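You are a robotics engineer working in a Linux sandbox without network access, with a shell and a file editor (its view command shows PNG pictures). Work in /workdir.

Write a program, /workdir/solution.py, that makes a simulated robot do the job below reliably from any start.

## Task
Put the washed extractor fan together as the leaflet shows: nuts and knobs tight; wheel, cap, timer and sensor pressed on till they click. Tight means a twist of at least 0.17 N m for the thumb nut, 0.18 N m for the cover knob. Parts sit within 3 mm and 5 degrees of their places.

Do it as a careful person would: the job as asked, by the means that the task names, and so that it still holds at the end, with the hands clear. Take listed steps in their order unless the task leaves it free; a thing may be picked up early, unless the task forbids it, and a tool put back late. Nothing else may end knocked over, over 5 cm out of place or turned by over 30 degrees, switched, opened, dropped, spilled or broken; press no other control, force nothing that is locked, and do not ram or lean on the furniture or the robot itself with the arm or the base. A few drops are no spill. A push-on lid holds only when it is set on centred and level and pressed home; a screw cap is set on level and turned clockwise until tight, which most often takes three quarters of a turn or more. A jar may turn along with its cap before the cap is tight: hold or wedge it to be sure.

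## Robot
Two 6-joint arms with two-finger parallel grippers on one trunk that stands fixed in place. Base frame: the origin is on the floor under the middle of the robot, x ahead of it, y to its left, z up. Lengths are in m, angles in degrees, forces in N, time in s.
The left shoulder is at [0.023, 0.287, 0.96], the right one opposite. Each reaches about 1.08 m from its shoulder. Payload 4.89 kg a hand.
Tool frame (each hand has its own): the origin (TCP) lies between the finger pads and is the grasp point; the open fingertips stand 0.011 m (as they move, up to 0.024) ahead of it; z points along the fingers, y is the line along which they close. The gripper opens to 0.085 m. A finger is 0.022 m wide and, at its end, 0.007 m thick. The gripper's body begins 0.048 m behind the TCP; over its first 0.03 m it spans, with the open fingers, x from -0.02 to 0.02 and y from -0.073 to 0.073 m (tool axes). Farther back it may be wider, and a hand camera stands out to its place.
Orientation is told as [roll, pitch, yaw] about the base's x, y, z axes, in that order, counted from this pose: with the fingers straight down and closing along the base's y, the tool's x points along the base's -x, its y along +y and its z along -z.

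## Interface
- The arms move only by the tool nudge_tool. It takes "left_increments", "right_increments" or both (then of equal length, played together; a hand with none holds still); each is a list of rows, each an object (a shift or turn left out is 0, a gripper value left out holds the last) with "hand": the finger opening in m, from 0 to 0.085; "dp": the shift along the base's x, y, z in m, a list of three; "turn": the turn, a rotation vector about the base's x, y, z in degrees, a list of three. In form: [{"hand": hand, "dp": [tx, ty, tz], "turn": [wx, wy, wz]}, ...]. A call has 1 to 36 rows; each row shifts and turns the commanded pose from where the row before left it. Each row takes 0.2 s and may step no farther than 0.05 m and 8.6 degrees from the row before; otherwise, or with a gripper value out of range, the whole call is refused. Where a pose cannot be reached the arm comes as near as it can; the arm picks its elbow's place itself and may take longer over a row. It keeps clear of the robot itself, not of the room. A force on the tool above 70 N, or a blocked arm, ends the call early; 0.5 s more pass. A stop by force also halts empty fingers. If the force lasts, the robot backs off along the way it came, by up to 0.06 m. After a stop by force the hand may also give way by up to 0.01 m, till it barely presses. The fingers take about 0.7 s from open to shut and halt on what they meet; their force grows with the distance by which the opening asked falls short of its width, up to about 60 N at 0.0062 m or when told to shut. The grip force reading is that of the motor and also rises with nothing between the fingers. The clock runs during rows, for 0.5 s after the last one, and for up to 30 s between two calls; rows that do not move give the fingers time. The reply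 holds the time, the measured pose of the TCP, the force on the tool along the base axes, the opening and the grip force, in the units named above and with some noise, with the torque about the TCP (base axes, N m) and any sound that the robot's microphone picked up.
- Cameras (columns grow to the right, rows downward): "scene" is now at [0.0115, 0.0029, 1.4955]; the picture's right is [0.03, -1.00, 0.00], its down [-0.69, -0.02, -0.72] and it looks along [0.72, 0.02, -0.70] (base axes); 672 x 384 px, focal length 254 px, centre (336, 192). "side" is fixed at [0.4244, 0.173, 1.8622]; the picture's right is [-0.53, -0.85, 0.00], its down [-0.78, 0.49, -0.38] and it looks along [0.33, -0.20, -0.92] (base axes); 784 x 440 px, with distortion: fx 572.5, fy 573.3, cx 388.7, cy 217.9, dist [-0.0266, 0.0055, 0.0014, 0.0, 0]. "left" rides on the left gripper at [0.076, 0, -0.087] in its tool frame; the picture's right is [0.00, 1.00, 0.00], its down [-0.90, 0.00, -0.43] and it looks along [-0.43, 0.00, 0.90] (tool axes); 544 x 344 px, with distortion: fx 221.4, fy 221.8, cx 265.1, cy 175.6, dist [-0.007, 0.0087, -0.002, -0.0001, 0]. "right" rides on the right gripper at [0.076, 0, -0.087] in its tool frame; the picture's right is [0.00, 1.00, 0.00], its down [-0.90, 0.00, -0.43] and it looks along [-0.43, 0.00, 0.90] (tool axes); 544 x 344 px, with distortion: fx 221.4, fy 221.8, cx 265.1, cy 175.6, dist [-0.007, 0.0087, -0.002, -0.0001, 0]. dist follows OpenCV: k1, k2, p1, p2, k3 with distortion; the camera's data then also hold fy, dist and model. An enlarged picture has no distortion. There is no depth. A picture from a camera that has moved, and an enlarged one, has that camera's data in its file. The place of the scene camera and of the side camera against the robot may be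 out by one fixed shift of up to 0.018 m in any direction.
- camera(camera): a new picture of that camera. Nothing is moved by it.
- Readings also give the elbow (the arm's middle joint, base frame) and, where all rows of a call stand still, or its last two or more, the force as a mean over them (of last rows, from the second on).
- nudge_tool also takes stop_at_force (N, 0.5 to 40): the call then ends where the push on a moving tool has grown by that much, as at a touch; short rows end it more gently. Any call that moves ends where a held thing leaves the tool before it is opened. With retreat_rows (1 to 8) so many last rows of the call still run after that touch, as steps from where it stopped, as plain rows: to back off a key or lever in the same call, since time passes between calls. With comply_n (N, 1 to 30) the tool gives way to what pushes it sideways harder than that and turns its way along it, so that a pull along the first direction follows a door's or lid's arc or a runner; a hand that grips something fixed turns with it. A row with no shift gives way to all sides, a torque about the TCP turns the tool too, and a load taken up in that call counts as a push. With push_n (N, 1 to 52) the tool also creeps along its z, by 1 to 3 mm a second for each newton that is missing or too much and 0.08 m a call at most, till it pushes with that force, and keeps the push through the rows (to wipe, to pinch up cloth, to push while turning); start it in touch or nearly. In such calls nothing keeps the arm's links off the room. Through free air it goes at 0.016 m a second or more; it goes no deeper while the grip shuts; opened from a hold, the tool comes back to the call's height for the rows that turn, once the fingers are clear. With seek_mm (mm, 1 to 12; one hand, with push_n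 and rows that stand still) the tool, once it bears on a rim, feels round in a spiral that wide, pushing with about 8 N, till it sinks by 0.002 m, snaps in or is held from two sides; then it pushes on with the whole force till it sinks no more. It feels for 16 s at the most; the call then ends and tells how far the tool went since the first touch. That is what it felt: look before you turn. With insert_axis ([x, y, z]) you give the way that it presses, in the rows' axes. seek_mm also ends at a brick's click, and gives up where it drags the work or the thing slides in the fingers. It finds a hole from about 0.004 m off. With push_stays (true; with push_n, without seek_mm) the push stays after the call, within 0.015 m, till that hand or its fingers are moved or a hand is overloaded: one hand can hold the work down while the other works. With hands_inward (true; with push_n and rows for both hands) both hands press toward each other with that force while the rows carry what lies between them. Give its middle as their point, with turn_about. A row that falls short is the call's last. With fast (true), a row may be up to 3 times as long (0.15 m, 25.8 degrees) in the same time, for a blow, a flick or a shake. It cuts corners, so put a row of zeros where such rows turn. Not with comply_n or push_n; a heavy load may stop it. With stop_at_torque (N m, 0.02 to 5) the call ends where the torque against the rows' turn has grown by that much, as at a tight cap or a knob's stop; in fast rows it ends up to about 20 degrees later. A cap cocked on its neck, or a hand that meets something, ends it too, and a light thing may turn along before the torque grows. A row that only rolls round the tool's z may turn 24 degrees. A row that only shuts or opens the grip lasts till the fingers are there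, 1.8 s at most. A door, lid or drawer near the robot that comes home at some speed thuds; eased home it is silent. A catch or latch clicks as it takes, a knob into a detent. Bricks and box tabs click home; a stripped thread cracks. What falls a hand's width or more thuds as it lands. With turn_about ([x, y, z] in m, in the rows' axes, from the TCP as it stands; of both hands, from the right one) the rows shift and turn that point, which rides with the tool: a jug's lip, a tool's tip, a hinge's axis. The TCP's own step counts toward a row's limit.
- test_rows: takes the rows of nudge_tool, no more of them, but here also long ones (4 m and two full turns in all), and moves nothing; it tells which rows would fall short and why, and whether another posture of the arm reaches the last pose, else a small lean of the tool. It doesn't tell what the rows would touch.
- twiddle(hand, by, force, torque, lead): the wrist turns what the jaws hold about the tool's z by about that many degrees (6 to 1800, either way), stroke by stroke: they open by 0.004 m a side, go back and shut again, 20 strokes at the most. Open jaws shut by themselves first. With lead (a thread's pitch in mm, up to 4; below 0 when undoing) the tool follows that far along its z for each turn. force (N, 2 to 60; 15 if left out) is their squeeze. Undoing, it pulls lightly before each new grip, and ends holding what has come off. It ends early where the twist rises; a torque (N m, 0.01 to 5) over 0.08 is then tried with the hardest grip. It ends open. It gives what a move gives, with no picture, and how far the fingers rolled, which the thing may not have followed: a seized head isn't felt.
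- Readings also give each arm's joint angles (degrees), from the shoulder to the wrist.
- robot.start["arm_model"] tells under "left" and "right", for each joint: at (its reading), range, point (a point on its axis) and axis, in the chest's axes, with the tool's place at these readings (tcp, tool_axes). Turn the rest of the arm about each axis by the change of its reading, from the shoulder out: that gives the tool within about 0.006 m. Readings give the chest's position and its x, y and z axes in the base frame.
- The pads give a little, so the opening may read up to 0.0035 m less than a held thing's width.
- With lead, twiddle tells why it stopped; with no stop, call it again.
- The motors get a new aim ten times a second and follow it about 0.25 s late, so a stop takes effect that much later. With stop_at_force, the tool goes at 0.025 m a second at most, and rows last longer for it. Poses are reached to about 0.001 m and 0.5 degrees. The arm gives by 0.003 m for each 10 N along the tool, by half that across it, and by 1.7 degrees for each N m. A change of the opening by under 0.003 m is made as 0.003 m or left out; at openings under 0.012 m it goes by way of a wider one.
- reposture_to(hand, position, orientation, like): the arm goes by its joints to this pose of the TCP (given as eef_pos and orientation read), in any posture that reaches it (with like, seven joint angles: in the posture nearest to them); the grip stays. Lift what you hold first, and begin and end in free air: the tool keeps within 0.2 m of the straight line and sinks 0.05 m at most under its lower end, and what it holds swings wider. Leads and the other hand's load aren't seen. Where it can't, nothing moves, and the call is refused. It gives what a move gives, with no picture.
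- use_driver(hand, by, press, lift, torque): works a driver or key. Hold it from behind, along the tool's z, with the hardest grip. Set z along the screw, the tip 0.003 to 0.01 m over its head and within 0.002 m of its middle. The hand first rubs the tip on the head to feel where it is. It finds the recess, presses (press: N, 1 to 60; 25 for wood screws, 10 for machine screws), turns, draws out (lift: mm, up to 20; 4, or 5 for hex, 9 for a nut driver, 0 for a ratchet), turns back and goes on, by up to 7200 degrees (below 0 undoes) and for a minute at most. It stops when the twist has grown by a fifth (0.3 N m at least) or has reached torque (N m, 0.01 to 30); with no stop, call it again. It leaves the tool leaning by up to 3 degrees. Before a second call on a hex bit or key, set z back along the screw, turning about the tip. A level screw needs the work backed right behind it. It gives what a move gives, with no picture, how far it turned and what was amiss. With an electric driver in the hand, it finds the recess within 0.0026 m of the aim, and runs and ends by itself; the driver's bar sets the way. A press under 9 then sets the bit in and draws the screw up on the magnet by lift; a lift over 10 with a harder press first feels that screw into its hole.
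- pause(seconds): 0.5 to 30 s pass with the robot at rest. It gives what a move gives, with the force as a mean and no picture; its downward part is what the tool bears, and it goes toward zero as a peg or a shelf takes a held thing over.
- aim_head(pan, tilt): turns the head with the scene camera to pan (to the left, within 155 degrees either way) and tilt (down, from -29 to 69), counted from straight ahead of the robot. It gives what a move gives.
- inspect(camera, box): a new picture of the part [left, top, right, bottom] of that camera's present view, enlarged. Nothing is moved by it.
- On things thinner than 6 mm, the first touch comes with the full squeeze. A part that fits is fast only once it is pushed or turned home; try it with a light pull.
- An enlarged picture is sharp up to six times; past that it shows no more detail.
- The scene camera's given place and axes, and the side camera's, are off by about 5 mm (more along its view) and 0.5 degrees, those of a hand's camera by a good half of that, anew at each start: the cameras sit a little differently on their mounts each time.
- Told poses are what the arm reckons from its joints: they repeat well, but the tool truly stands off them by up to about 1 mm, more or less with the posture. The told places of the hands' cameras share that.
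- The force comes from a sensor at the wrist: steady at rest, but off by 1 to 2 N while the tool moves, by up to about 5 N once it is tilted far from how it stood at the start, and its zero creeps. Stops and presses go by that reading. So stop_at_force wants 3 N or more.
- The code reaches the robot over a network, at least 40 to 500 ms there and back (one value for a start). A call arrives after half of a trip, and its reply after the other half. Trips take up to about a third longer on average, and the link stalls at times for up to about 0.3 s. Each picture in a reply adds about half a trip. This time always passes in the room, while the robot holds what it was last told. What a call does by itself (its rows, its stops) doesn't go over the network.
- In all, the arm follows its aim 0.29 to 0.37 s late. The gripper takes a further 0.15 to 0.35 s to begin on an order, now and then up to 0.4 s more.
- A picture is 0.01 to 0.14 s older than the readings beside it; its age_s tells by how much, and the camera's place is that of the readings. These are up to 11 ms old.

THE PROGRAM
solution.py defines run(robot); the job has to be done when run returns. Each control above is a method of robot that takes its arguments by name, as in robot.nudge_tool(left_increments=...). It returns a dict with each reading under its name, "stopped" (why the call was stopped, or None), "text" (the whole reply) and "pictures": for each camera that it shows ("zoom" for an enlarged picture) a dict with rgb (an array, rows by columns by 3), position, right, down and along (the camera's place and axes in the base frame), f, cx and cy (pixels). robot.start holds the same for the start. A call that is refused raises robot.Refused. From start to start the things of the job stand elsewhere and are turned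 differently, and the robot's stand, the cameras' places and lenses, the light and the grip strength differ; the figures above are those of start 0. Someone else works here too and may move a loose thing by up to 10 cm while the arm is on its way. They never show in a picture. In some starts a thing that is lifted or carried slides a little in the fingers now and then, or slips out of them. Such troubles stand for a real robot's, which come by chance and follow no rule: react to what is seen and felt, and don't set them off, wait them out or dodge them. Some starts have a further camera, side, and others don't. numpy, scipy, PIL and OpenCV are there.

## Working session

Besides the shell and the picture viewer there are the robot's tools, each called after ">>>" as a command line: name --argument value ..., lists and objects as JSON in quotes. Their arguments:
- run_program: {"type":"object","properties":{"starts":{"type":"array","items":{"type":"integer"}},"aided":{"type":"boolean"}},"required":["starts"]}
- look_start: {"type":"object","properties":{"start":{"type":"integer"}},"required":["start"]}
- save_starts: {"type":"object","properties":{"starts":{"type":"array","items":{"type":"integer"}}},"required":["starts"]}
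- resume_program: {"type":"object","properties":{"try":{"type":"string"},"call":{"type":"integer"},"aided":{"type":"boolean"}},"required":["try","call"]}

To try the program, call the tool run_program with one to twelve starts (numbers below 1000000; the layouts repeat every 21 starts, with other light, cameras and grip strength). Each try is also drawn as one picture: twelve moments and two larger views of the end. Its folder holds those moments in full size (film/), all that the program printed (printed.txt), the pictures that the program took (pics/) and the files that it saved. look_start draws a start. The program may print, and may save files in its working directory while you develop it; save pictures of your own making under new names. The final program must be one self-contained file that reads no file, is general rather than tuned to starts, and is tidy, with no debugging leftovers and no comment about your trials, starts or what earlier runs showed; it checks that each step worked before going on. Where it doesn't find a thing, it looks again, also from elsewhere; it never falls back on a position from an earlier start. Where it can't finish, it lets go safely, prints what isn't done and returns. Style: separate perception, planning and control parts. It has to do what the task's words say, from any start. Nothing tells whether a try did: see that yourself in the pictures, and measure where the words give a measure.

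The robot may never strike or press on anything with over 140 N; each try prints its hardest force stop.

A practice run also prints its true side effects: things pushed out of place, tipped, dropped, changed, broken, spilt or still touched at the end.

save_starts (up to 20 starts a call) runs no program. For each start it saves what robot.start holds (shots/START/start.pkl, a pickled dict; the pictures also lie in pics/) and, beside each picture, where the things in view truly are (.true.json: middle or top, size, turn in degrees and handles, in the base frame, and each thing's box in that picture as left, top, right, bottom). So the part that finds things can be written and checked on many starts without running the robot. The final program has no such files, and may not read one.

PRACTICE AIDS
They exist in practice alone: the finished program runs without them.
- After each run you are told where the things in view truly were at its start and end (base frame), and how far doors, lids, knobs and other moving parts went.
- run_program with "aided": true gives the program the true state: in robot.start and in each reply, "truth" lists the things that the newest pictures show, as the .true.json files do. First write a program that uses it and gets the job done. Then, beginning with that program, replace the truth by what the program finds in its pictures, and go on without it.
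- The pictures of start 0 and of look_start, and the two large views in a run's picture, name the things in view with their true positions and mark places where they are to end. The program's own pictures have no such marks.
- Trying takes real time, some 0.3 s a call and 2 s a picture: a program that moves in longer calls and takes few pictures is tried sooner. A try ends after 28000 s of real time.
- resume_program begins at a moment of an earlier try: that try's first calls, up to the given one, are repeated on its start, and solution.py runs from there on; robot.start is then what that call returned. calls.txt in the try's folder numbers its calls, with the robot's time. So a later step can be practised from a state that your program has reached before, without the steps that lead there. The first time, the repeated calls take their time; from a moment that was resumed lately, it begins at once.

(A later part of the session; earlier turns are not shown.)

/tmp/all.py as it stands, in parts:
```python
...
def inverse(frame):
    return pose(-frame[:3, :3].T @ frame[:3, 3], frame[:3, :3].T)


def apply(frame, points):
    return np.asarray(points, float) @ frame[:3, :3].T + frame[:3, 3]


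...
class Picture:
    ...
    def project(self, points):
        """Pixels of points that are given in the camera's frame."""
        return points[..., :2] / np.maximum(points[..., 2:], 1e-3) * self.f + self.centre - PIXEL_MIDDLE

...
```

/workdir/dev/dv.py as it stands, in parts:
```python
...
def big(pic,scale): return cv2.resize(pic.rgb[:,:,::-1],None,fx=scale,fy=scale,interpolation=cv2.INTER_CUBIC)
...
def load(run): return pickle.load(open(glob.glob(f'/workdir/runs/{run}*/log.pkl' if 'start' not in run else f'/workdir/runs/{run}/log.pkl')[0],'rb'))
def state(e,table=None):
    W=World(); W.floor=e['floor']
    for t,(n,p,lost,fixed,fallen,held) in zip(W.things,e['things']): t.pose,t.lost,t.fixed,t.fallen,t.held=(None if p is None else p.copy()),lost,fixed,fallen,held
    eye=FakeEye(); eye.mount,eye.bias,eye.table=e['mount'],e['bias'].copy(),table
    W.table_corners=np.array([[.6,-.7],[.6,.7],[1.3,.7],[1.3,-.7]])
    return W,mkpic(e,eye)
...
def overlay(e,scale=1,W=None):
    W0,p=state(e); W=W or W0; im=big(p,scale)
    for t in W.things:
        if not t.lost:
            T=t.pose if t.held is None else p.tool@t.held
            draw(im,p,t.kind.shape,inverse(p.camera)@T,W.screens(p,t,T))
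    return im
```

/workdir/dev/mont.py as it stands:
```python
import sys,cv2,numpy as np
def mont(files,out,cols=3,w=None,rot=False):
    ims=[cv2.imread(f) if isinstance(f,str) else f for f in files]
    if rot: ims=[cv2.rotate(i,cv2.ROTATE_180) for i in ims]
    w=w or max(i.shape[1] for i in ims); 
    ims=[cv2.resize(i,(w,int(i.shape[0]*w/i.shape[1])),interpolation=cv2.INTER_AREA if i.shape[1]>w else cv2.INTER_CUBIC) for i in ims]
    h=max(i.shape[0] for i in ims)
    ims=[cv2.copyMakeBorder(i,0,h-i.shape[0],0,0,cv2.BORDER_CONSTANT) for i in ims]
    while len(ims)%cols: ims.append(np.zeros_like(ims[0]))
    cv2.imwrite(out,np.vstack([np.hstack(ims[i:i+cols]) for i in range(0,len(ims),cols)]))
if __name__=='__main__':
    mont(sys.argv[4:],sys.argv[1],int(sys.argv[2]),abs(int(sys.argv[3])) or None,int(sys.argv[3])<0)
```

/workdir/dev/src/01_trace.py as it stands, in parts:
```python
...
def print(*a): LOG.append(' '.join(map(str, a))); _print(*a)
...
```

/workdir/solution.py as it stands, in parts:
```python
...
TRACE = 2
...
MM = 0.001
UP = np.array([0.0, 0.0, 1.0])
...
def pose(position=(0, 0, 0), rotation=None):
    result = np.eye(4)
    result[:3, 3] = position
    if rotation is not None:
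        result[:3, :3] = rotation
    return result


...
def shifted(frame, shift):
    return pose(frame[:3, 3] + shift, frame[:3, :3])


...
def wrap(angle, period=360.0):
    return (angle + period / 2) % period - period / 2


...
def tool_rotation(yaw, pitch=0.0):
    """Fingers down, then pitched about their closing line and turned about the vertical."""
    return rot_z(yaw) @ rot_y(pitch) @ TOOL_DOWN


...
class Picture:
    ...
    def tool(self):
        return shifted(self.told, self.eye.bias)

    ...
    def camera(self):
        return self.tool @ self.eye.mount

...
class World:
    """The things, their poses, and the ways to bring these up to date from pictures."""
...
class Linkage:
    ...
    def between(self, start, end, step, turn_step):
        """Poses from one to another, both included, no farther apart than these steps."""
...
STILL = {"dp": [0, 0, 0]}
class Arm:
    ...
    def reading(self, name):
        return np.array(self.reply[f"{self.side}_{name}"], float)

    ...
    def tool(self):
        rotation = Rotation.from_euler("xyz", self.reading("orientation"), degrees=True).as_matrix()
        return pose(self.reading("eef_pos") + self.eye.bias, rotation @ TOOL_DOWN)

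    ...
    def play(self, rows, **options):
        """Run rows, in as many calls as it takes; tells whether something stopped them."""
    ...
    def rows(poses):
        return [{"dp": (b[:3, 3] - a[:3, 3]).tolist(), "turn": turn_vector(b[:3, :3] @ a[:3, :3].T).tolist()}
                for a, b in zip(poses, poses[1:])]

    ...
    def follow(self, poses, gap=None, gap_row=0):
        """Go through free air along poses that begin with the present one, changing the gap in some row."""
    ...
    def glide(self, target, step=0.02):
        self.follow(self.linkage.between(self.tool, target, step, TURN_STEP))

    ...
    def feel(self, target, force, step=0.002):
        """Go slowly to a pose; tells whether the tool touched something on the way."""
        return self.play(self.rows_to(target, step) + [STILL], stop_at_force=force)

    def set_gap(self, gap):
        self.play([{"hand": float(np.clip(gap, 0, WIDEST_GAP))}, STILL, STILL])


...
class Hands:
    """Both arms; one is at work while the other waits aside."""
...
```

```bash
cd /workdir/dev; cat src/70_skills.py src/80_job.py src/99_debug.py dv.py
```

```text
# ======================================================================================
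# Control: skills
# ======================================================================================

PRESS_FORCES = (18, 32, 43, 52)
THREAD_PITCH = 1 * MM
ROLL_STEP = 24


def holds(arm, width):
    return -0.0045 < arm.gap - width < 0.002


def take(hands, thing, seat):
    """Pick a loose thing up in a way that suits its next move, and give the plan of that move."""
    world, looked = hands.world, None
    if thing.lost:
        hands.find_again(thing)
    for _ in range(6):
        plan = hands.planner(thing).transfer(world.seat_poses(seat))
        arm, grasp, gap = plan.arm, thing.pose @ plan.grasp, open_gap(plan.width)
        trace(0, 'plan', thing.kind.name, arm.side, 'cost', plan.cost, 'grasp', arm.linkage.tilt_and_yaw(grasp), 'to', plan.goal[:3, 3], arm.linkage.tilt_and_yaw(plan.goal @ plan.grasp), plan.seats)
        if arm is not looked:
            hands.look_at_loose(arm, thing, arm.linkage.tilt_and_yaw(grasp)[3], gap)
            looked = arm
            continue
        lowest = apply(grasp, gripper_shape(round(gap / MM)).corners)[:, 2].min()
        above = UP * (thing.corners[:, 2].max() + 0.01 - lowest)
        hands.travel(arm, arm.linkage.leaned(shifted(grasp, above), 0.003), gap)
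        world.measure(thing, arm.eye.zoom(thing.corners, 0.008))
        if np.linalg.norm((thing.pose @ plan.grasp - grasp)[:3, 3]) < 0.004 and \
                angle_between((thing.pose @ plan.grasp)[:3, 1], grasp[:3, 1]) < 8:
            grab(arm, thing, thing.pose @ plan.grasp, above, plan.width)
            return plan
    raise Setback(f"the {thing.kind.name} does not hold still")


def grab(arm, thing, grasp, above, width):
    arm.settle(arm.linkage.leaned(shifted(grasp, above), 0.003), within=0.8 * MM)
    if arm.feel(grasp, 5, step=0.004):
        raise Setback(f"the fingers met something on their way to the {thing.kind.name}")
    arm.set_gap(0)
    if not holds(arm, width):
        raise Setback(f"the fingers did not close on the {thing.kind.name}")
    closed_on = inverse(arm.tool) @ grasp
    thing.held = pose(closed_on[:3, 3] * (1, 0, 1)) @ inverse(grasp) @ thing.pose


def let_go(arm, thing, where):
    arm.set_gap(open_gap(arm.gap + MM))
    thing.pose, thing.held = where, None


def tool_for(thing, goal, height):
    """The pose of the tool with a held thing so many mm above a goal."""
    return shifted(goal, UP * height * MM) @ inverse(thing.held)


def height_over(arm, thing, goal):
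    return ((arm.tool @ thing.held)[2, 3] - goal[2, 3]) / MM


def set_down(hands, arm, thing, goal):
    """Put a held thing on the table."""
    hands.travel(arm, tool_for(thing, goal, 15))
    hands.world.measure_held(thing, arm.eye.zoom(apply(arm.tool @ thing.held, thing.kind.shape.corners), 0.008))
    arm.glide(tool_for(thing, goal, 8))
    if not arm.feel(tool_for(thing, goal, -8), 3.5, step=0.0015) or height_over(arm, thing, goal) > 5:
        raise Setback(f"the {thing.kind.name} did not come to rest on the table")
    let_go(arm, thing, goal)


def insert(hands, arm, thing, seat, goal):
    """Slip a held part into its seat, as far as it goes lightly, and let go of it."""
    world = hands.world
    for _ in range(3):
        hands.travel(arm, arm.linkage.leaned(tool_for(thing, goal, seat.entry + 10), 0.003))
        picture = arm.eye.zoom(np.vstack([apply(at, thing.kind.shape.corners) for at in (goal, arm.tool @ thing.held)]), 0.012)
        world.measure_held(thing, picture)
        world.align(picture, thing)
        arm.settle(tool_for(thing, goal, seat.entry + 3))
        arm.feel(tool_for(thing, goal, -3), 6)
        trace(0, 'inserted to', height_over(arm, thing, goal), 'off', ((arm.tool @ thing.held) - goal)[:2, 3] / MM)
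        if height_over(arm, thing, goal) > seat.slip:
            arm.play([STILL] * 2, push_n=10, seek_mm=4, insert_axis=[0, 0, -1])
            trace(0, 'sought to', height_over(arm, thing, goal), 'off', ((arm.tool @ thing.held) - goal)[:2, 3] / MM)
        height = height_over(arm, thing, goal)
        if height <= seat.slip:
            let_go(arm, thing, shifted(goal, UP * max(height, 0) * MM))
            thing.fixed = True
            return
    raise Setback(f"the {thing.kind.name} does not go into its seat")


def check_seated(hands, thing, seat):
    """Look at a part in its seat with the hand at work, and give its height over that seat in mm."""
    arm = hands.working
    spot = np.r_[thing.pose[:2, 3], thing.corners[:, 2].max() + 0.04]
    if arm.tool[2, 3] < spot[2]:
        hands.travel(arm, arm.linkage.leaned(pose(spot, arm.tool[:3, :3])), max(arm.gap, 0.03))
    hands.world.measure_seated(thing, hands.look_at_seated(arm, thing))
    return (thing.pose[2, 3] - hands.world.seat_poses(seat)[0, 2, 3]) / MM


def press(hands, thing, seat):
    """Press a part with the fingertips, harder step by step, till it clicks."""
    gap, home = seat.press_gap * MM, hands.world.seat_poses(seat)[0]
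    top = home[:3, 3] + UP * (thing.kind.shape.corners[:, 2].max() + tip_reach(gap))
    yaws = heading(thing.pose[:3, 0]) + (np.array(CROSSWISE) if thing.kind.period else np.arange(0, 360, 15))
    arm, tool = hands.planner(thing).upright_tool(top, gap, yaws)
    hands.travel(arm, arm.linkage.leaned(shifted(tool, UP * (seat.slip + 8) * MM), 0.003), gap)
    clicks = arm.clicks
    arm.settle(shifted(tool, UP * (seat.slip + 3) * MM), within=0.6 * MM)
    arm.feel(shifted(tool, -UP * 0.005), 4)
    for force in PRESS_FORCES:
        if arm.clicks == clicks:
            arm.play([STILL] * 3, push_n=force)
    trace(0, 'pressed to', (arm.tool - tool)[2, 3] / MM, arm.clicks - clicks)
    if arm.clicks == clicks:
        raise Setback(f"the {thing.kind.name} does not click")
    thing.pose = shifted(thing.pose, UP * (home[2, 3] - thing.pose[2, 3]))


def twist_rows(angle, step):
    """Rows that turn the tool clockwise, seen from above, and follow the thread down."""
    count = math.ceil(abs(angle) / step)
    return [{"turn": [0, 0, -angle / count], "dp": [0, 0, -THREAD_PITCH * angle / count / 360]}] * count


def run_down(arm, width, stroke, turns):
    """Spin a nut down in light strokes; tells whether it came to bear."""
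    cycle = ([{"hand": width - 0.0017}] + [STILL] * 2 + twist_rows(stroke, ROLL_STEP) + [STILL]
             + [{"hand": width + 0.008}] + [STILL] * 2 + twist_rows(-stroke, ROLL_STEP) + [STILL])
    per_call = max(MOST_ROWS // len(cycle), 1)
    for _ in range(math.ceil(turns * 360 / stroke / per_call)):
        if arm.play(cycle * per_call, stop_at_torque=0.12):
            return True
    return False


def tighten(arm, torque, room):
    """Turn a nut with the hardest grip, by so many degrees at most; gives the greatest twist felt."""
    arm.set_gap(0)
    rest, greatest = arm.reading("wrist_torque")[2], 0.0
    for _ in range(int(room / 4)):
        arm.play(twist_rows(4, 4) + [STILL] * 2)
        twist = arm.reading("wrist_torque")[2] - rest
        greatest = max(greatest, twist)
        if twist > torque or twist < greatest - 0.15:
            break
    return greatest


def screw(hands, thing, seat):
    """Run a nut or knob down its thread and tighten it well beyond the torque asked for."""
    hold, home = thing.kind.grips[0], hands.world.seat_poses(seat)[0]
    gap = hold.width + 0.008
    spot = home[:3, 3] + UP * (hold.lowest + 0.002 + tip_reach(hold.width))
    arm, first, last = hands.planner(thing).sweep(spot, gap)
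    bearing = False
    for _ in range(6):
        hands.travel(arm, arm.linkage.leaned(pose(spot + UP * 0.035, tool_rotation(first - 15)), 0.003), gap)
        hands.world.measure_seated(thing, hands.look_at_seated(arm, thing))
        height = thing.pose[2, 3] - home[2, 3]
        yaw = first - (first - heading(thing.pose[:3, :3] @ hold.across)) % 30
        tool = pose(spot, tool_rotation(yaw))
        arm.settle(arm.linkage.leaned(shifted(tool, UP * 0.02), 0.003))
        if arm.feel(tool, 5, step=0.004):
            raise Setback(f"the fingers met something on their way to the {thing.kind.name}")
        trace(0, 'screw', thing.kind.name, 'height', height / MM, 'yaw', yaw, 'to', last)
        if bearing and height < 1.5 * MM:
            twist = tighten(arm, 2.5 * seat.torque, 48)
            arm.set_gap(gap)
            trace(0, 'twist', twist)
            if twist > 1.7 * seat.torque:
                thing.pose[2, 3] = home[2, 3]
                return
            bearing = twist > 0.1
        else:
            bearing = run_down(arm, hold.width, min((yaw - last) // 30 * 30, 300), max(height, 0) / THREAD_PITCH + 2)
            arm.set_gap(gap)
        arm.glide(arm.linkage.leaned(shifted(arm.tool, UP * 0.035), 0.003))
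    raise Setback(f"the {thing.kind.name} does not get tight")


# ======================================================================================
# The job
# ======================================================================================

ATTEMPTS = 8


def choose(world, seat):
    """The loose part for a seat that lies nearest to it."""
    loose = [thing for thing in world.things if thing.kind is seat.kind and not thing.fixed]
    place = world.seat_poses(seat)[0, :3, 3]
    return min(loose, key=lambda thing: np.linalg.norm(thing.middle - place))


def measure_base(hands, seat):
    """Measure the part that another is to sit on."""
    base = hands.world.base_of(seat)
    arm, tool = hands.planner().upright_tool(base.pose[:3, 3] + UP * 0.14, 0.05, range(0, 360, 15), [hands.working])
    hands.travel(arm, tool, 0.05)
    hands.world.measure(base, hands.look_at_seated(arm, base))


def bring(hands, thing, seat):
    """Get a part into its seat, by way of the table where it has to be turned or handed on."""
    for _ in range(5):
        plan = take(hands, thing, seat)
        if plan.seats:
            return insert(hands, plan.arm, thing, seat, plan.goal)
        set_down(hands, plan.arm, thing, plan.goal)
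    raise Setback(f"the {thing.kind.name} does not get to its seat")


def fasten(hands, thing, seat):
    if seat.press_gap is not None:
        press(hands, thing, seat)
    if seat.torque is not None:
        screw(hands, thing, seat)
    height = check_seated(hands, thing, seat)
    trace(0, 'DONE', thing.kind.name, height, hands.working.reply["clock"])
    if abs(height) > 2:
        raise Setback(f"the {thing.kind.name} stands {height:.1f} mm off its seat")
    thing.pose = shifted(thing.pose, -UP * height * MM)


def recover(hands, thing):
    """Get the hand empty and free again after a setback."""
    arm = hands.working
    if thing.held is not None and arm.gap < 0.008:
        thing.pose, thing.held = thing.kind.resting(-UP, 0, np.r_[arm.tool[:2, 3], hands.world.floor]), None
        thing.lost = thing.fallen = True
    elif thing.held is not None:
        set_down(hands, arm, thing, hands.planner(thing).way_down(arm))
    elif arm.reading("gripper_force") > 5 and arm.gap > 0.003:
        arm.set_gap(open_gap(arm.gap))


def fit_part(hands, seat):
    """Do one of the leaflet's steps."""
    thing, failed = choose(hands.world, seat), False
    if seat.kind is WHEEL:
        measure_base(hands, seat)
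    for _ in range(ATTEMPTS):
        try:
            if failed:
                recover(hands, thing)
            if not thing.fixed:
                bring(hands, thing, seat)
            return fasten(hands, thing, seat)
        except Setback as setback:
            print(f"Setback: {setback}")
            failed = True
    raise Setback(f"the {seat.kind.name} could not be fitted")


def run(robot):
    world = World()
    hands = Hands(robot, world)
    for arm in hands.arms:
        hands.park(arm)
    hands.search(world.things)
    for arm in reversed(hands.arms):
        hands.calibrate(arm)
    for seat in LEAFLET_STEPS[:STEPS]:
        fit_part(hands, seat)
    hands.park(hands.working)


_run, _Picture = run, Picture.__init__
def _init(self, data, told, gap, eye):
    _Picture(self, data, told, gap, eye)
    w = WORLD[0]
    SHOTS.append(dict(pic=data, pos=told, gap=gap, hand=eye.arm.side, mount=eye.mount, bias=eye.bias.copy(), floor=w.floor, truth=TRUTH[0],
        things=[(t.kind.name, None if t.pose is None else t.pose.copy(), t.lost, t.fixed, t.fallen, t.held) for t in w.things]))
Picture.__init__ = _init
WORLD, _World = [None], World.__init__
def _winit(self):
    _World(self); WORLD[0] = self
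World.__init__ = _winit
def run(robot):
    t0 = time.time()
    try:
        _run(Recorder(robot))
    except Exception:
        import traceback; print(traceback.format_exc()[-400:])
    finally:
        pickle.dump(SHOTS, open('log.pkl', 'wb')); open('trace.txt', 'w').write('\n'.join(LOG) + '\n'); print('real', round(time.time() - t0), 'cpu', round(time.process_time()))
import pickle,glob,sys,time,os,json
sys.path.insert(0,'/workdir/dev')
from mont import mont
_src=''.join(open(f).read() for f in sorted(glob.glob('/workdir/dev/src/*.py')) if '99_' not in f)
open('/tmp/all.py','w').write(_src)
exec(compile(_src,'/tmp/all.py','exec'))
np.set_printoptions(precision=3,suppress=True,linewidth=200)
def big(pic,scale): return cv2.resize(pic.rgb[:,:,::-1],None,fx=scale,fy=scale,interpolation=cv2.INTER_CUBIC)
def draw(im,pic,shape,T,screens=(),col=(0,255,255)):
    scale=im.shape[1]/pic.size[0]
    _,px,_,_=visible_wires(pic,shape,T,screens)
    for p in (px+0.5)*scale-0.5: cv2.circle(im,(int(p[0]*16),int(p[1]*16)),12,col,-1,cv2.LINE_AA,4)
    return im
def drawhulls(im,pic,shape,T,col=(0,255,255)):
    scale=im.shape[1]/pic.size[0]
    for h in shape.hulls:
        px=np.clip((pic.project(apply(T,h))+.5)*scale-.5,-9e3,9e3)
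        cv2.polylines(im,[cv2.convexHull(px.astype(np.int32))],True,col,1,cv2.LINE_AA)
    return im
NAMES={'fan motor':'motor','thumb nut':'nut','shaft cap':'cap','filter cassette':'filter','humidity sensor':'sensor','blower wheel':'wheel','timer module':'timer','cover knob':'knob','fan cover':'cover','leaflet':'leaflet'}
def truepose(t):
    n=NAMES[t['name']]; c=np.array(t['centre']); h=t['size'][2]/2
    if n=='timer' and t['tilt']>80: return pose(c,rot_z(t['yaw']+180)@rot_x(-90))@pose([0,0,-.017])
    if n=='sensor' and t['tilt']>80: return pose(c,rot_z(t['yaw'])@rot_y(90))@pose([0,0,-.017])
    return pose([c[0],c[1],0.74 if abs(c[2]-h-0.74)<0.0012 else c[2]-h],rot_z(t['yaw']+(90 if n=='leaflet' else 0)))
def survey_log(k): return pickle.load(open(f'/workdir/runs/014_start{k}/log.pkl','rb'))
def alltruth(L):
    return list({(t['name'],tuple(t['centre'])):t for e in L for t in e['truth']}.values())
KINDS={'motor':MOTOR,'nut':NUT,'cap':CAP,'filter':FILTER,'sensor':SENSOR,'wheel':WHEEL,'timer':TIMER,'knob':KNOB,'cover':COVER,'leaflet':LEAFLET}
class FakeEye:
    def __init__(s): s.mount=CAMERA_MOUNT; s.table=None; s.bias=np.zeros(3)
def mkpic(e,eye,gap=0.085):
    p=Picture(e['pic'],e['pos'],e.get('gap',gap),eye)
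    if 'dist' in e['pic']:
        c=table_colour(p)
        if c is not None: eye.table=c
    return p
PCOL={'table':(0,90,0),'grey':(200,200,200),'dark':(60,60,60),'brown':(60,100,150),'amber':(0,200,255),'red':(0,0,255),'blue':(255,0,0),'green':(0,255,0)}
def paintim(M):
    im=np.zeros(M.covered.shape+(3,),np.uint8)
    for n,c in PCOL.items(): im[M.paints[n]]=c
    im[M.covered]=(120,0,120); return im
def load(run): return pickle.load(open(glob.glob(f'/workdir/runs/{run}*/log.pkl' if 'start' not in run else f'/workdir/runs/{run}/log.pkl')[0],'rb'))
def state(e,table=None):
    W=World(); W.floor=e['floor']
    for t,(n,p,lost,fixed,fallen,held) in zip(W.things,e['things']): t.pose,t.lost,t.fixed,t.fallen,t.held=(None if p is None else p.copy()),lost,fixed,fallen,held
    eye=FakeEye(); eye.mount,eye.bias,eye.table=e['mount'],e['bias'].copy(),table
    W.table_corners=np.array([[.6,-.7],[.6,.7],[1.3,.7],[1.3,-.7]])
    return W,mkpic(e,eye)
class FArm:
    def __init__(s,h,tool=None):
        st=pickle.load(open(f'/workdir/shots/0/start.pkl','rb')); s.side=h; s.linkage=Linkage(st['arm_model'][h],pose(st['chest position'])); s.tool=tool
def overlay(e,scale=1,W=None):
    W0,p=state(e); W=W or W0; im=big(p,scale)
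    for t in W.things:
        if not t.lost:
            T=t.pose if t.held is None else p.tool@t.held
            draw(im,p,t.kind.shape,inverse(p.camera)@T,W.screens(p,t,T))
    return im
```

```bash
cd /workdir/runs; tail -n +150 018_start2/trace.txt | cut -c1-250 | head -40; echo; cat 018_start2/calls.txt | tail -60 | cut -c1-220 | head -70
```

```text
    [49] right 780.80 3 {'push_n': 43} [0.7652 0.0671 0.869 ] [-0.2  0.  89.8] F [-7.5 -4.9 42.4] T 0.02 gap 14.00
    [49] right 783.20 3 {'push_n': 52} [0.7661 0.0667 0.8691] [ 0.2 -0.5 89.8] F [-10.   -5.7  53.3] T 0.00 gap 15.10
[49] pressed to 0.10 0
Setback: the wheel does not click
Setback: the right arm fell short (out of reach)
Setback: the right arm fell short (out of reach)
    [49] right 803.70 10 {'stop_at_force': 4} [0.7661 0.0666 0.8692] [ 0.1 -0.2 89.6] F [-0.9  0.2  0.7] T 0.01 gap 13.20 stopped in row 9: 
    [49] right 805.30 3 {'push_n': 18} [0.7663 0.0666 0.8692] [ 0.1 -0.3 89.6] F [-2.9 -1.6 17.3] T 0.01 gap 13.50
    [49] right 806.90 3 {'push_n': 32} [0.7663 0.0666 0.8691] [ 0.1 -0.4 89.6] F [-5.5 -3.4 31.2] T 0.01 gap 14.00
    [49] right 809.20 3 {'push_n': 43} [0.7653 0.0667 0.8691] [ 0.2 -0.1 89.6] F [-10.7  -5.4  42.6] T 0.01 gap 11.90
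    [49] right 810.80 3 {'push_n': 52} [0.7653 0.0666 0.8691] [ 0.1 -0.1 89.6] F [-12.3  -6.7  51.3] T 0.01 gap 11.90
[49] pressed to 0.10 0
Setback: the wheel does not click
Setback: the right arm fell short (out of reach)
Setback: the right arm fell short (out of reach)
    [49] right 826.50 9 {'stop_at_force': 4} [0.7655 0.0668 0.8692] [-0.1 -0.2 89.6] F [-0.2  0.3  0.8] T 0.02 gap 12.70 stopped in row 8: 
    [49] right 828.00 3 {'push_n': 18} [0.7656 0.0667 0.8691] [-0.1 -0.2 89.6] F [-2.7 -2.  17.4] T 0.01 gap 12.70
    [49] right 829.60 3 {'push_n': 32} [0.7657 0.0667 0.8691] [-0.1 -0.3 89.6] F [-4.9 -3.5 31.6] T 0.02 gap 13.20
    [49] right 831.20 3 {'push_n': 43} [0.7658 0.0667 0.869 ] [-0.1 -0.3 89.6] F [-6.7 -4.4 42.2] T 0.02 gap 13.20
    [49] right 832.80 3 {'push_n': 52} [0.7658 0.0667 0.869 ] [-0.1 -0.4 89.6] F [-7.8 -5.5 50.6] T 0.03 gap 13.20
[49] pressed to 0.00 0
Setback: the wheel does not click
Traceback (most recent call last):
  File "solution.py", line 1917, in run
    _run(Recorder(robot))
    ~~~~^^^^^^^^^^^^^^^^^
  File "solution.py", line 1899, in run
    fit_part(hands, seat)
    ~~~~~~~~^^^^^^^^^^^^^
  File "solution.py", line 1887, in fit_part
    raise Setback(f"the {seat.kind.name} could not be fitted")
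<run_path>.Setback: the wheel could not be fitted


200 696.8 s nudge_tool
201 697.2 s inspect
202 703.6 s nudge_tool
203 710.0 s nudge_tool
204 710.5 s camera
205 711.1 s inspect
206 714.7 s nudge_tool
207 715.1 s inspect
208 716.7 s nudge_tool
209 718.0 s nudge_tool
210 719.4 s nudge_tool
211 720.8 s nudge_tool
212 723.4 s nudge_tool
213 725.4 s nudge_tool
214 730.7 s nudge_tool
215 731.1 s inspect
216 732.9 s nudge_tool
217 734.3 s nudge_tool
218 739.9 s nudge_tool
219 741.9 s nudge_tool
220 747.5 s nudge_tool
221 749.0 s nudge_tool
222 750.3 s nudge_tool
223 751.8 s nudge_tool
224 753.1 s nudge_tool
225 755.5 s nudge_tool
226 757.0 s nudge_tool
227 758.6 s nudge_tool
228 761.5 s nudge_tool
229 765.2 s nudge_tool
230 769.3 s nudge_tool
231 770.8 s nudge_tool
232 772.1 s nudge_tool
233 773.5 s nudge_tool
234 775.9 s nudge_tool
235 777.6 s nudge_tool
236 779.1 s nudge_tool
237 780.8 s nudge_tool
238 783.2 s nudge_tool
239 786.2 s nudge_tool
240 790.4 s nudge_tool
241 792.8 s nudge_tool
242 797.1 s nudge_tool
243 799.6 s nudge_tool
244 801.0 s nudge_tool
245 803.7 s nudge_tool
246 805.3 s nudge_tool
247 806.9 s nudge_tool
248 809.2 s nudge_tool
249 810.8 s nudge_tool
250 813.6 s nudge_tool
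251 817.4 s nudge_tool
252 820.1 s nudge_tool
253 822.6 s nudge_tool
254 824.0 s nudge_tool
255 826.5 s nudge_tool
256 828.0 s nudge_tool
257 829.6 s nudge_tool
258 831.2 s nudge_tool
259 832.8 s nudge_tool
```

```bash
cd /workdir/runs; grep -v "stop_at_torque" 018_start0/trace.txt | tail -n +20 | cut -c1-260 | head -120
```

```text
  [23] calibrate [ 0.23  0.06  0.08  0.02 -0.07  0.13 -0.    0.02 -0.15] support 0.77
  [23] mount [ 1.57 -1.6   2.29] [-0.1366  0.0323  0.1654] bias [0.1714 0.3334 0.1   ] plate [0.815  0.0002 0.764 ] 0.03
[23] plan motor right cost 0.52 grasp [  0.     0.     0.   -27.63] to [0.815  0.0162 0.764 ] [ 0.    0.    0.   45.03] True
    [24] confirm cap score 0.72 shown 1.00 support 0.75 share 0.81 moved [-2.14 -1.86]
    [24] confirm sensor score 0.90 shown 1.00 support 0.83 share 0.66 moved [-4.46 -4.37]
    [24] confirm thumb nut score 0.89 shown 1.00 support 0.85 share 0.58 moved [-1.05  1.15]
    [24] confirm filter score 0.91 shown 1.00 support 0.77 share 0.74 moved [-2.37 -1.51]
    [24] confirm motor score 0.87 shown 1.00 support 0.69 share 0.63 moved [-0.88 -2.82]
  [25] measure motor support 0.81 share 0.63 moved [0.53 0.12] turn 0.50
[25] plan motor right cost 0.52 grasp [  0.     0.     0.   -27.42] to [0.815  0.0162 0.764 ] [ 0.    0.    0.   45.03] True
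  [26] measure motor support 0.78 share 0.58 moved [-0.22  0.13] turn -0.02
    [26] right 166.50 17 {'stop_at_force': 5} [ 0.8514 -0.191   0.7993] [ -0.1   0.  -27.3] F [-0.1 -0.1  0.3] T 0.01 gap 26.00
  [27] held motor [-0.11 -0.13  0.04 -0.05  0.27 -0.02] support 0.70 share 0.42 | free [-0.28 -0.07  0.37 -0.03  0.55 -0.01] 0.71
  [27] align [ 0.53 -0.2 ] support 0.75 evidence 122.01 bias [-0.025   0.0604  0.3   ]
    [27] right 185.30 13 {'stop_at_force': 6} [0.8159 0.0164 0.8234] [ 0.1 -0.1 45.2] F [-0.2  0.2 -1.5] T -0.01 gap 16.10 stopped in row 13: 
[27] inserted to 0.05 off [ 0.55 -0.2 ]
  [28] align [-0.24 -0.19] support 0.74 evidence 111.95 bias [-0.5555  0.2603  0.3   ]
  [28] seated motor [-0.26 -0.35  0.82  0.48  0.36  0.2 ] support 0.74 share 0.56
[28] DONE motor 0.87 190.90
[28] plan thumb nut right cost 1.01 grasp [ 0.    0.    0.   14.57] to [0.857  0.0162 0.7965] [ 0.    0.    0.   15.03] True
    [29] confirm timer score 0.82 shown 1.00 support 0.82 share 0.92 moved [0.71 6.23]
    [29] confirm cap score 0.78 shown 1.00 support 0.76 share 0.80 moved [0.03 0.12]
    [29] confirm thumb nut score 0.87 shown 1.00 support 0.61 share 0.59 moved [-1.61 -0.74]
    [29] confirm thumb nut score 0.94 shown 0.98 support 0.79 share 0.25 moved [ 2.92 -0.5 ]
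    [29] confirm filter score 0.92 shown 0.86 support 0.76 share 0.64 moved [ 0.23 -0.15]
  [30] measure thumb nut support 0.92 share 0.59 moved [1.22 0.55] turn -4.27
[30] plan thumb nut right cost 1.01 grasp [ 0.    0.    0.   10.75] to [0.857  0.0162 0.7965] [ 0.    0.    0.   15.03] True
  [31] measure thumb nut support 0.92 share 0.59 moved [-0.13  0.19] turn 0.89
    [31] right 204.30 6 {'stop_at_force': 5} [ 0.7771 -0.188   0.7686] [ 0.   0.1 11.9] F [-0.9  0.2  0.4] T 0.01 gap 34.10
    [31] right 208.50 22  [ 0.7769 -0.188   0.8877] [ 0.   0.1 11.9] F [-0.1  0.4 -0.1] T -0.01 gap 0.00 stopped in row 7: the held thing left the tool
Setback: the right arm fell short (stopped in row 7 (right hand): the held thing left the tool; the commanded pose is now the measured one)
    [32] confirm timer score 0.80 shown 1.00 support 0.82 share 0.92 moved [-0.17 -0.02]
    [32] confirm cap score 0.71 shown 1.00 support 0.75 share 0.80 moved [-0.33  0.07]
    [32] confirm thumb nut score 0.87 shown 1.00 support 0.64 share 0.61 moved [-0.77  0.09]
    [32] confirm filter score 0.91 shown 1.00 support 0.60 share 0.74 moved [-0.96 -0.63]
  [32] found thumb nut [ 0.7761 -0.1896  0.7465] 0.45
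[32] plan thumb nut right cost 1.01 grasp [ 0.    0.    0.   15.21] to [0.857  0.0162 0.7965] [ 0.    0.    0.   15.03] True
    [33] confirm timer score 0.80 shown 1.00 support 0.83 share 0.92 moved [-0.04  0.33]
    [33] confirm cap score 0.79 shown 1.00 support 0.77 share 0.80 moved [0.04 0.35]
    [33] confirm thumb nut score 0.86 shown 1.00 support 0.63 share 0.59 moved [-0.7   1.39]
    [33] confirm thumb nut score 0.94 shown 0.94 support 0.76 share 0.26 moved [-0.02  0.68]
    [33] confirm filter score 0.92 shown 0.84 support 0.76 share 0.65 moved [-0.39  1.79]
  [34] measure thumb nut support 0.90 share 0.60 moved [ 1.   -0.19] turn -4.41
[34] plan thumb nut right cost 1.01 grasp [ 0.    0.    0.   10.63] to [0.857  0.0162 0.7965] [ 0.    0.    0.   15.03] True
  [35] measure thumb nut support 0.93 share 0.59 moved [ 0.47 -0.21] turn 0.91
    [35] right 225.10 6 {'stop_at_force': 5} [ 0.7766 -0.1892  0.7672] [ 0.   0.  11.7] F [-1.1  0.   0.1] T 0.01 gap 34.10
  [36] held thumb nut [-0.06 -0.16  0.05 -0.    0.94  0.02] support 0.87 share 0.46 | free [-0.27 -0.13  0.22 -0.    2.43 -0.01] 0.93
  [36] align [0.28 0.17] support 0.65 evidence 37.24 bias [-0.3116  0.4514  0.3   ]
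    [36] right 241.90 11 {'stop_at_force': 6} [0.8557 0.0163 0.8301] [ 0.1 -0.9 15.4] F [0.6 0.8 1.3] T -0.01 gap 24.00 stopped in row 9: 
[36] inserted to 6.35 off [-0.56  0.15]
  [37] align [-0.03 -0.12] support 0.60 evidence 43.04 bias [0.1714 0.3334 0.1   ]
  [37] seated thumb nut [ 0.18  0.04 -0.08 -0.15  0.51  0.25] support 0.88 share 0.61
    [37] left 264.50 6 {'stop_at_force': 5} [0.8566 0.0161 0.8259] [-0.2  0.2 45.3] F [-0.1  0.1 -1.2] T -0.01 gap 31.90
[37] screw thumb nut height 6.27 yaw 45.27 to -48.25
  [38] align [-0.18  0.1 ] support 0.64 evidence 51.82 bias [0.2022 0.4538 0.1   ]
  [38] seated thumb nut [ 0.08  0.   -5.67 -0.12  0.25  1.82] support 0.86 share 0.61
    [38] left 393.10 7 {'stop_at_force': 5} [0.8568 0.0168 0.8259] [ 0.1  0.1 16.8] F [ 0.5  0.  -0.6] T -0.01 gap 31.70
[38] screw thumb nut height 0.61 yaw 17.10 to -48.25
[38] twist 0.26
  [39] align [ 0.08 -0.38] support 0.63 evidence 52.68 bias [0.3819 0.3493 0.1   ]
  [39] seated thumb nut [ 0.15  0.04 -0.26 -0.04  0.46 -0.54] support 0.89 share 0.59
    [39] left 423.70 6 {'stop_at_force': 5} [0.8569 0.0159 0.8269] [ 0.   0.  26.3] F [ 0.7 -0.3 -0.7] T 0.00 gap 31.70
[39] screw thumb nut height 0.34 yaw 26.55 to -48.25
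[39] twist 0.47
  [40] align [0.01 0.29] support 0.65 evidence 45.33 bias [0.3031 0.7319 0.1   ]
  [40] seated thumb nut [ 0.18  0.03  0.41 -0.08  0.42 -1.73] support 0.91 share 0.60
[40] DONE thumb nut 0.41 432.80
[40] plan thumb nut right cost 0.50 grasp [0.   0.   0.   0.05] to [0.773  0.0162 0.7965] [ 0.    0.    0.   15.03] True
    [41] confirm cap score 0.83 shown 1.00 support 0.72 share 0.78 moved [-0.77 -0.96]
    [41] confirm thumb nut score 0.88 shown 1.00 support 0.65 share 0.59 moved [-3.04 -0.78]
  [42] measure thumb nut support 0.92 share 0.59 moved [1.06 0.25] turn 1.54
[42] plan thumb nut right cost 0.50 grasp [0.   0.   0.   1.77] to [0.773  0.0162 0.7965] [ 0.    0.    0.   15.03] True
  [43] measure thumb nut support 0.93 share 0.59 moved [-0.3   0.22] turn 0.56
    [43] right 453.50 6 {'stop_at_force': 5} [ 0.908  -0.2832  0.768 ] [ 0.1 -0.1  2.5] F [-0.2  0.3  0. ] T 0.00 gap 35.20
    [43] right 457.40 23  [ 0.9075 -0.2828  0.8791] [ 0.1 -0.1  2.5] F [-0.6 -0.1  0. ] T 0.00 gap 0.00 stopped in row 7: the held thing left the tool
Setback: the right arm fell short (stopped in row 7 (right hand): the held thing left the tool; the commanded pose is now the measured one)
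    [44] confirm cap score 0.75 shown 1.00 support 0.80 share 0.68 moved [0.23 0.01]
  [44] found thumb nut [ 0.9094 -0.2844  0.7465] 0.46
[44] plan thumb nut right cost 0.50 grasp [ 0.    0.    0.   14.96] to [0.773  0.0162 0.7965] [ 0.    0.    0.   15.03] True
    [45] confirm cap score 0.82 shown 1.00 support 0.70 share 0.66 moved [-0.19  0.47]
    [45] confirm thumb nut score 0.87 shown 1.00 support 0.59 share 0.59 moved [ 1.53 -0.66]
  [46] measure thumb nut support 0.92 share 0.61 moved [-1.26  0.16] turn 15.82
[46] plan thumb nut right cost 0.50 grasp [0.   0.   0.   0.95] to [0.773  0.0162 0.7965] [ 0.    0.    0.   15.03] True
  [47] measure thumb nut support 0.92 share 0.59 moved [ 0.24 -0.1 ] turn 0.45
    [47] right 474.60 6 {'stop_at_force': 5} [ 0.9095 -0.2847  0.7671] [-0.3  0.1  1.4] F [-0.5  0.1 -0.1] T 0.02 gap 34.10
  [48] held thumb nut [ 0.09 -0.06  0.04  0.    0.01 -0.  ] support 0.85 share 0.46 | free [-0.49 -0.17  0.38 -0.04  2.33  0.01] 0.92
  [48] align [ 0.82 -0.09] support 0.68 evidence 48.18 bias [-0.5947  0.2857  0.3   ]
    [48] right 486.00 11 {'stop_at_force': 6} [0.7715 0.0165 0.8304] [-0.1  0.2 15. ] F [-0.9  0.3  0.7] T 0.01 gap 24.00 stopped in row 9: 
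[48] inserted to 6.66 off [-1.32  0.24]
  [49] align [ 0.72 -0.02] support 0.62 evidence 58.30 bias [0.2945 0.438  0.1   ]
  [49] seated thumb nut [-0.11  0.17 -1.16 -0.12 -0.5   0.02] support 0.93 share 0.60
    [49] left 509.30 6 {'stop_at_force': 5} [0.7731 0.0169 0.8259] [-0.3  0.  44.9] F [ 0.3 -0.1 -0.7] T 0.00 gap 31.90
[49] screw thumb nut height 5.50 yaw 45.05 to -50.12
  [50] align [1.01 0.08] support 0.71 evidence 81.99 bias [-0.4299  0.4601  0.1   ]
  [50] seated thumb nut [ 0.06 -0.01  1.55 -0.08  0.12 -0.6 ] support 0.40 share 0.61
Setback: the thumb nut does not stand straight in its seat
  [51] align [-0.25 -0.14] support 0.70 evidence 82.77 bias [-1.4406  0.384   0.1   ]
  [51] seated thumb nut [ 0.02  0.07  2.47 -0.1   0.1  -1.09] support 0.40 share 0.61
Setback: the thumb nut does not stand straight in its seat
  [52] align [0.02 0.36] support 0.70 evidence 80.60 bias [-1.1876  0.5206  0.1   ]
  [52] seated thumb nut [ 0.05 -0.02  1.36 -0.    0.07  0.12] support 0.37 share 0.61
Setback: the thumb nut does not stand straight in its seat
  [53] align [-0.08  0.03] support 0.69 evidence 78.07 bias [-1.2048  0.1622  0.1   ]
  [53] seated thumb nut [ 0.02  0.06  1.66 -0.18  0.09  0.54] support 0.40 share 0.60
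Setback: the thumb nut does not stand straight in its seat
  [54] align [ 0.17 -0.13] support 0.70 evidence 79.53 bias [-1.1275  0.1278  0.1   ]
  [54] seated thumb nut [ 0.02  0.05  1.99 -0.09  0.15 -0.07] support 0.39 share 0.61
Setback: the thumb nut does not stand straight in its seat
  [55] align [ 0.05 -0.14] support 0.69 evidence 76.87 bias [-1.2958  0.2576  0.1   ]
  [55] seated thumb nut [ 0.03 -0.01  1.39  0.06  0.06 -0.88] support 0.38 share 0.60
Setback: the thumb nut does not stand straight in its seat
  [56] align [-0.19 -0.07] support 0.70 evidence 75.22 bias [-1.3445  0.3936  0.1   ]
  [56] seated thumb nut [ 0.04  0.04  1.94 -0.14  0.17 -0.45] support 0.37 share 0.61
Setback: the thumb nut does not stand straight in its seat
Traceback (most recent call last):
  File "solution.py", line 1917, in run
    _run(Recorder(robot))
    ~~~~^^^^^^^^^^^^^^^^^
  File "solution.py", line 1899, in run
    fit_part(hands, seat)
```

```bash
cd /workdir/runs; ls 018_start0; for r in 017_start0 018_start3 018_start4 018_start5; do echo == $r; grep -E "stop_at_force': 5|left the tool|held |Setback|found|inserted|DONE|pressed|twist" $r/trace.txt | tail -n +14 | cut -c1-230 | uniq | head -42; done
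```

```text
calls.txt
film
film.png
log.pkl
pics
printed.txt
solution.py
trace.txt
== 017_start0
== 018_start3
    [26] right 164.50 17 {'stop_at_force': 5} [ 0.9396 -0.2004  0.7999] [-0.2  0.   8.1] F [0.3 0.  0.1] T 0.02 gap 26.00
  [27] held motor [ 0.03 -0.19 -0.02 -0.16  0.78 -0.41] support 0.76 share 0.41 | free [-0.35 -0.22  0.51 -0.18  1.25 -0.41] 0.74
[27] inserted to 0.12 off [ 0.42 -0.55]
[28] DONE motor 0.14 182.50
    [31] right 194.30 6 {'stop_at_force': 5} [ 0.6296 -0.2795  0.7679] [-0.1  0.  10.2] F [-0.5 -0.6  0.6] T 0.04 gap 34.00
    [31] right 199.30 22  [ 0.7188 -0.1551  0.9194] [ 0.1  0.3 12.1] F [ 0.  -0.4 -0.1] T 0.01 gap 0.00 heard: thud stopped in row 12: the held thing left the tool
Setback: the right arm fell short (stopped in row 12 (right hand): the held thing left the tool; the commanded pose is now the measured one)
  [32] found thumb nut [ 0.6787 -0.2399  0.7465] 0.53
    [35] right 216.80 6 {'stop_at_force': 5} [ 0.6772 -0.241   0.7679] [-0.1  0.  15.2] F [ 0.2 -0.4  1. ] T 0.02 gap 34.00
  [36] held thumb nut [ 1.29 -0.23  0.01  0.   -0.06 -0.01] support 0.69 share 0.46 | free [-0.81 -0.14  4.24  0.02  2.85  0.02] 0.86
[36] inserted to 4.93 off [-0.18  0.11]
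    [37] left 253.20 6 {'stop_at_force': 5} [ 0.8077 -0.0336  0.8269] [-0.2  0.4 44.5] F [ 0.3 -0.3  0.2] T 0.01 gap 32.00
Setback: the thumb nut does not stand straight in its seat
    raise Setback(f"the {seat.kind.name} could not be fitted")
<run_path>.Setback: the thumb nut could not be fitted
== 018_start4
  [24] found thumb nut [ 0.7183 -0.2896  0.7465] 0.35
    [26] right 160.90 17 {'stop_at_force': 5} [ 0.7354 -0.4023  0.7993] [ 0.2  0.  27.8] F [-0.7  0.   0.7] T 0.01 gap 25.90
  [27] held motor [ 0.18 -0.07  0.02  0.01  0.15  0.5 ] support 0.70 share 0.43 | free [ 0.14 -0.07  0.13  0.02  0.2   0.49] 0.70
[27] inserted to 0.68 off [0.3  0.39]
[28] DONE motor -0.17 179.20
    [31] right 191.00 6 {'stop_at_force': 5} [ 0.7152 -0.2873  0.7686] [  0.1 -10.   -5.8] F [-0.4  1.   1. ] T -0.01 gap 33.80
    [31] right 194.70 23  [ 0.7151 -0.2874  0.8548] [  0.1 -10.1  -5.8] F [-0.4  0.9  0.6] T -0.04 gap 0.00 stopped in row 6: the held thing left the tool
Setback: the right arm fell short (stopped in row 6 (right hand): the held thing left the tool; the commanded pose is now the measured one)
  [32] found thumb nut [ 0.7454 -0.2628  0.752 ] 0.36
Setback: no way was found to take the thumb nut to its place
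    raise Setback(f"the {seat.kind.name} could not be fitted")
<run_path>.Setback: the thumb nut could not be fitted
== 018_start5
    [26] right 179.60 17 {'stop_at_force': 5} [ 0.8959 -0.27    0.799 ] [  0.1  -0.1 -25.4] F [ 0.1 -0.5  0.5] T 0.02 gap 26.00
  [27] held motor [-0.25 -0.01 -0.02  0.03  1.02  0.05] support 0.70 share 0.41 | free [-0.25 -0.01 -0.07  0.04  1.07  0.02] 0.69
[27] inserted to 0.13 off [ 0.17 -0.14]
[28] DONE motor 0.00 200.00
    [31] right 214.80 6 {'stop_at_force': 5} [ 0.7003 -0.0114  0.7677] [ 0.2  0.2 15.7] F [-0.2  0.   0.7] T 0.00 gap 34.10
  [32] held thumb nut [-1.07 -0.11 -0.01  0.   -0.61  0.03] support 0.94 share 0.46 | free [-0.96 -0.13 -0.64  0.01  2.38  0.01] 0.92
[32] inserted to 6.21 off [0.5  0.33]
    [33] right 247.20 6 {'stop_at_force': 5} [ 0.8569 -0.0342  0.8262] [ 0.1  0.2 44.6] F [-0.2 -0.1  0.8] T -0.01 gap 32.00
    [34] right 377.70 7 {'stop_at_force': 5} [ 0.8571 -0.0345  0.8256] [-0.2  0.1 35.3] F [ 0.1 -0.1  0.9] T 0.03 gap 32.00
    [35] right 398.00 6 {'stop_at_force': 5} [ 0.8566 -0.0344  0.8257] [-0.1  0.3 43.7] F [ 0.2 -0.2  1. ] T 0.02 gap 31.70
[35] twist 0.37
[36] DONE thumb nut -0.33 416.10
    [39] right 433.30 6 {'stop_at_force': 5} [ 0.6738 -0.3308  0.7672] [  0.2   0.1 -15. ] F [-0.2  0.1  1. ] T 0.02 gap 34.80
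  [40] held thumb nut [ 0.04 -0.14  0.05 -0.02  1.15 -0.  ] support 0.87 share 0.46 | free [-0.17 -0.1   0.24  0.02  2.44  0.01] 0.92
[40] inserted to 11.95 off [-0.55  0.27]
    [41] left 494.80 6 {'stop_at_force': 5} [ 0.7736 -0.0336  0.8267] [-0.1  0.2 44.4] F [-1.   0.2  0.1] T 0.00 gap 32.00
    [42] left 627.20 7 {'stop_at_force': 5} [ 0.7726 -0.0341  0.8262] [ 0.  -0.2 45.6] F [-0.7 -0.2 -0.2] T -0.01 gap 31.70
    [43] left 640.90 7 {'stop_at_force': 5} [ 0.7731 -0.0345  0.8259] [ 0.1  0.  43.5] F [-0.7 -0.1 -0.2] T 0.00 gap 31.70
[43] twist 0.45
[44] DONE thumb nut -0.99 665.00
    [48] right 691.20 8 {'stop_at_force': 5} [ 0.8467 -0.5161  0.7787] [  0.   0. -15.] F [0.4 0.1 0.6] T 0.01 gap 32.00
  [49] held wheel [-0.32 -0.14  0.11 -0.03  0.24  0.  ] support 0.80 share 0.54 | free [-0.41 -0.13  0.35 -0.08  0.08  0.  ] 0.80
[49] inserted to 1.19 off [0.04 0.21]
[49] pressed to 0.50 1
Setback: the right arm fell short (out of reach)
[49] pressed to 0.30 0
Setback: the wheel does not click
Setback: the right arm fell short (out of reach)
[49] pressed to 0.40 0
Setback: the wheel does not click
Setback: the right arm fell short (out of reach)
[49] pressed to 0.30 0
Setback: the wheel does not click
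    raise Setback(f"the {seat.kind.name} could not be fitted")
<run_path>.Setback: the wheel could not be fittedgrep: 017_start0/trace.txt: No such file or directory
```

```bash
cd /workdir/dev; cat build.py sub.py; cat > /tmp/v.py <<'E'
from dv import *
L=load('018_start4')
print([ (t['name'],t['centre'],t['tilt'],t['yaw']) for t in L[-1]['truth'] if 'nut' in t['name']]); print(L[-1]['truth'][0])
e=L[-1]; W,p=state(e)
t=[t for t in W.things if t.fallen][0]
c=p.project(apply(inverse(p.camera),np.array([0.7454,-0.2628,0.746]))).astype(int)
im=big(p,1)[c[1]-30:c[1]+30,c[0]-30:c[0]+30]
a=cv2.resize(im,None,fx=6,fy=6,interpolation=cv2.INTER_CUBIC)
L=load('018_start0'); e=L[50]; b=overlay(e,1)
print([ (t['name'],t['centre'],t['tilt'],t['yaw']) for t in e['truth'] if 'nut' in t['name']])
h=max(a.shape[0],b.shape[0]); cv2.imwrite('/tmp/a.png',np.hstack([np.pad(x,((0,h-x.shape[0]),(0,0),(0,0))) for x in (a,b)]))
E
PYTHONPATH=$PYTHONPATH:. python /tmp/v.py
```

```text
import glob,sys,re
src=''.join(open(f).read() for f in sorted(glob.glob('/workdir/dev/src/*.py')))
for a in sys.argv[1:]:
    k,v=a.split('='); src,n=re.subn(rf'(?m)^{k} = .*$',f'{k} = {v}',src,count=1); assert n,k
compile(src,'s','exec'); open('/workdir/solution.py','w').write(src); print(len(src.split('\n')),'lines')
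def sub(f,*pairs):
    f='/workdir/dev/'+(f if '/' in f or not f[0].isdigit() else __import__('glob').glob('src/'+f+'*',root_dir='/workdir/dev')[0])
    s=open(f).read()
    for a,b in pairs:
        assert s.count(a)>=1,(f,a)
        s=s.replace(a,b)
    open(f,'w').write(s)
[('thumb nut', [0.894, -0.33, 0.746], 0, -148.0), ('thumb nut', [0.746, -0.264, 0.746], 180, 128.0)]
{'name': 'fan motor', 'centre': [0.815, 0.066, 0.808], 'size': [0.048, 0.106, 0.088], 'yaw': 90.0, 'tilt': 0, 'foot_top_z': [0.764, 0.852]}
[('thumb nut', [0.857, 0.016, 0.803], 0, 39.0), ('thumb nut', [0.773, 0.016, 0.803], 0, -87.0)]
```

View /tmp/a.png

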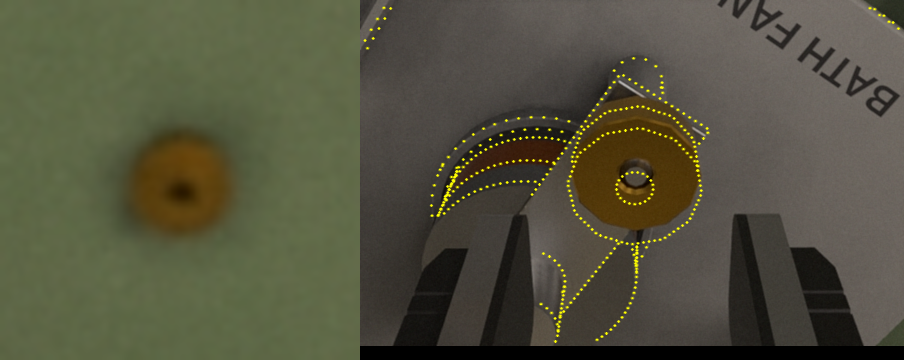

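```bash
cd /workdir/dev; cat > x_slip.py <<'E'
import glob
src=''.join(open(f).read() for f in sorted(glob.glob('/workdir/dev/src/*.py')) if '99_' not in f)
src+='''
def run(robot):
    world=World(); hands=Hands(robot,world); arm=hands.arms[1]; hands.arms[0].glide(shifted(hands.arms[0].tool,[-.1,.35,0]),0.04)
    global TRACE; TRACE=-1
    def nuts(): return [t for t in robot.camera(camera='scene')['truth'] if t['name']=='thumb nut']
    t=min(nuts(),key=lambda t:abs(t['centre'][0]-.75)+abs(t['centre'][1]+.25)); home=np.array(t['centre'])
    for k in range(16):
        t=min(nuts(),key=lambda t:np.linalg.norm(t['centre']-home))
        if 5<t['tilt']<175: print('tilted'); break
        c=np.array(t['centre']); yaw=wrap(t['yaw']+15,30); hard=k%2==0; low=(3.5,1.5)[k//2%2]
        g=pose([c[0],c[1],.74+.024+low*MM],tool_rotation(yaw))
        arm.follow(arm.linkage.between(arm.tool,shifted(g,UP*.03),.03,8),0.034)
        arm.feel(g,5,.004); arm.set_gap(0 if hard else .0215); gap=arm.gap; F=arm.reading('gripper_force'); z=arm.tool[2,3]; c0=arm.tool[:3,3]
        up=shifted(arm.tool,UP*.06); side=shifted(up,[-.08,0,0])
        P=np.vstack([arm.linkage.between(a,b,s,8)[i:] for a,b,s,i in((arm.tool,up,.02,0),(up,side,.04,1),(side,up,.04,1))])
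        st=arm.play(arm.rows(P)+[STILL])
        t=min(nuts(),key=lambda t:np.linalg.norm(t['centre']-arm.tool[:3,3]))
        print(k,'hard' if hard else 'soft',low,'gap %.1f F %.0f'%(gap/MM,F),'slid %.0f'%((arm.tool[2,3]-z-(t['centre'][2]-.7465))/MM),t['tilt'],(arm.reply['stopped'] or '')[:20],flush=True)
        if not st:
            arm.glide(shifted(g,UP*.015)); arm.feel(shifted(g,-UP*.002),4,.004)
        arm.set_gap(.034); arm.glide(shifted(arm.tool,UP*.04))
'''
open('/workdir/solution.py','w').write(src)
E
python x_slip.py
```

```text
(no output)
```

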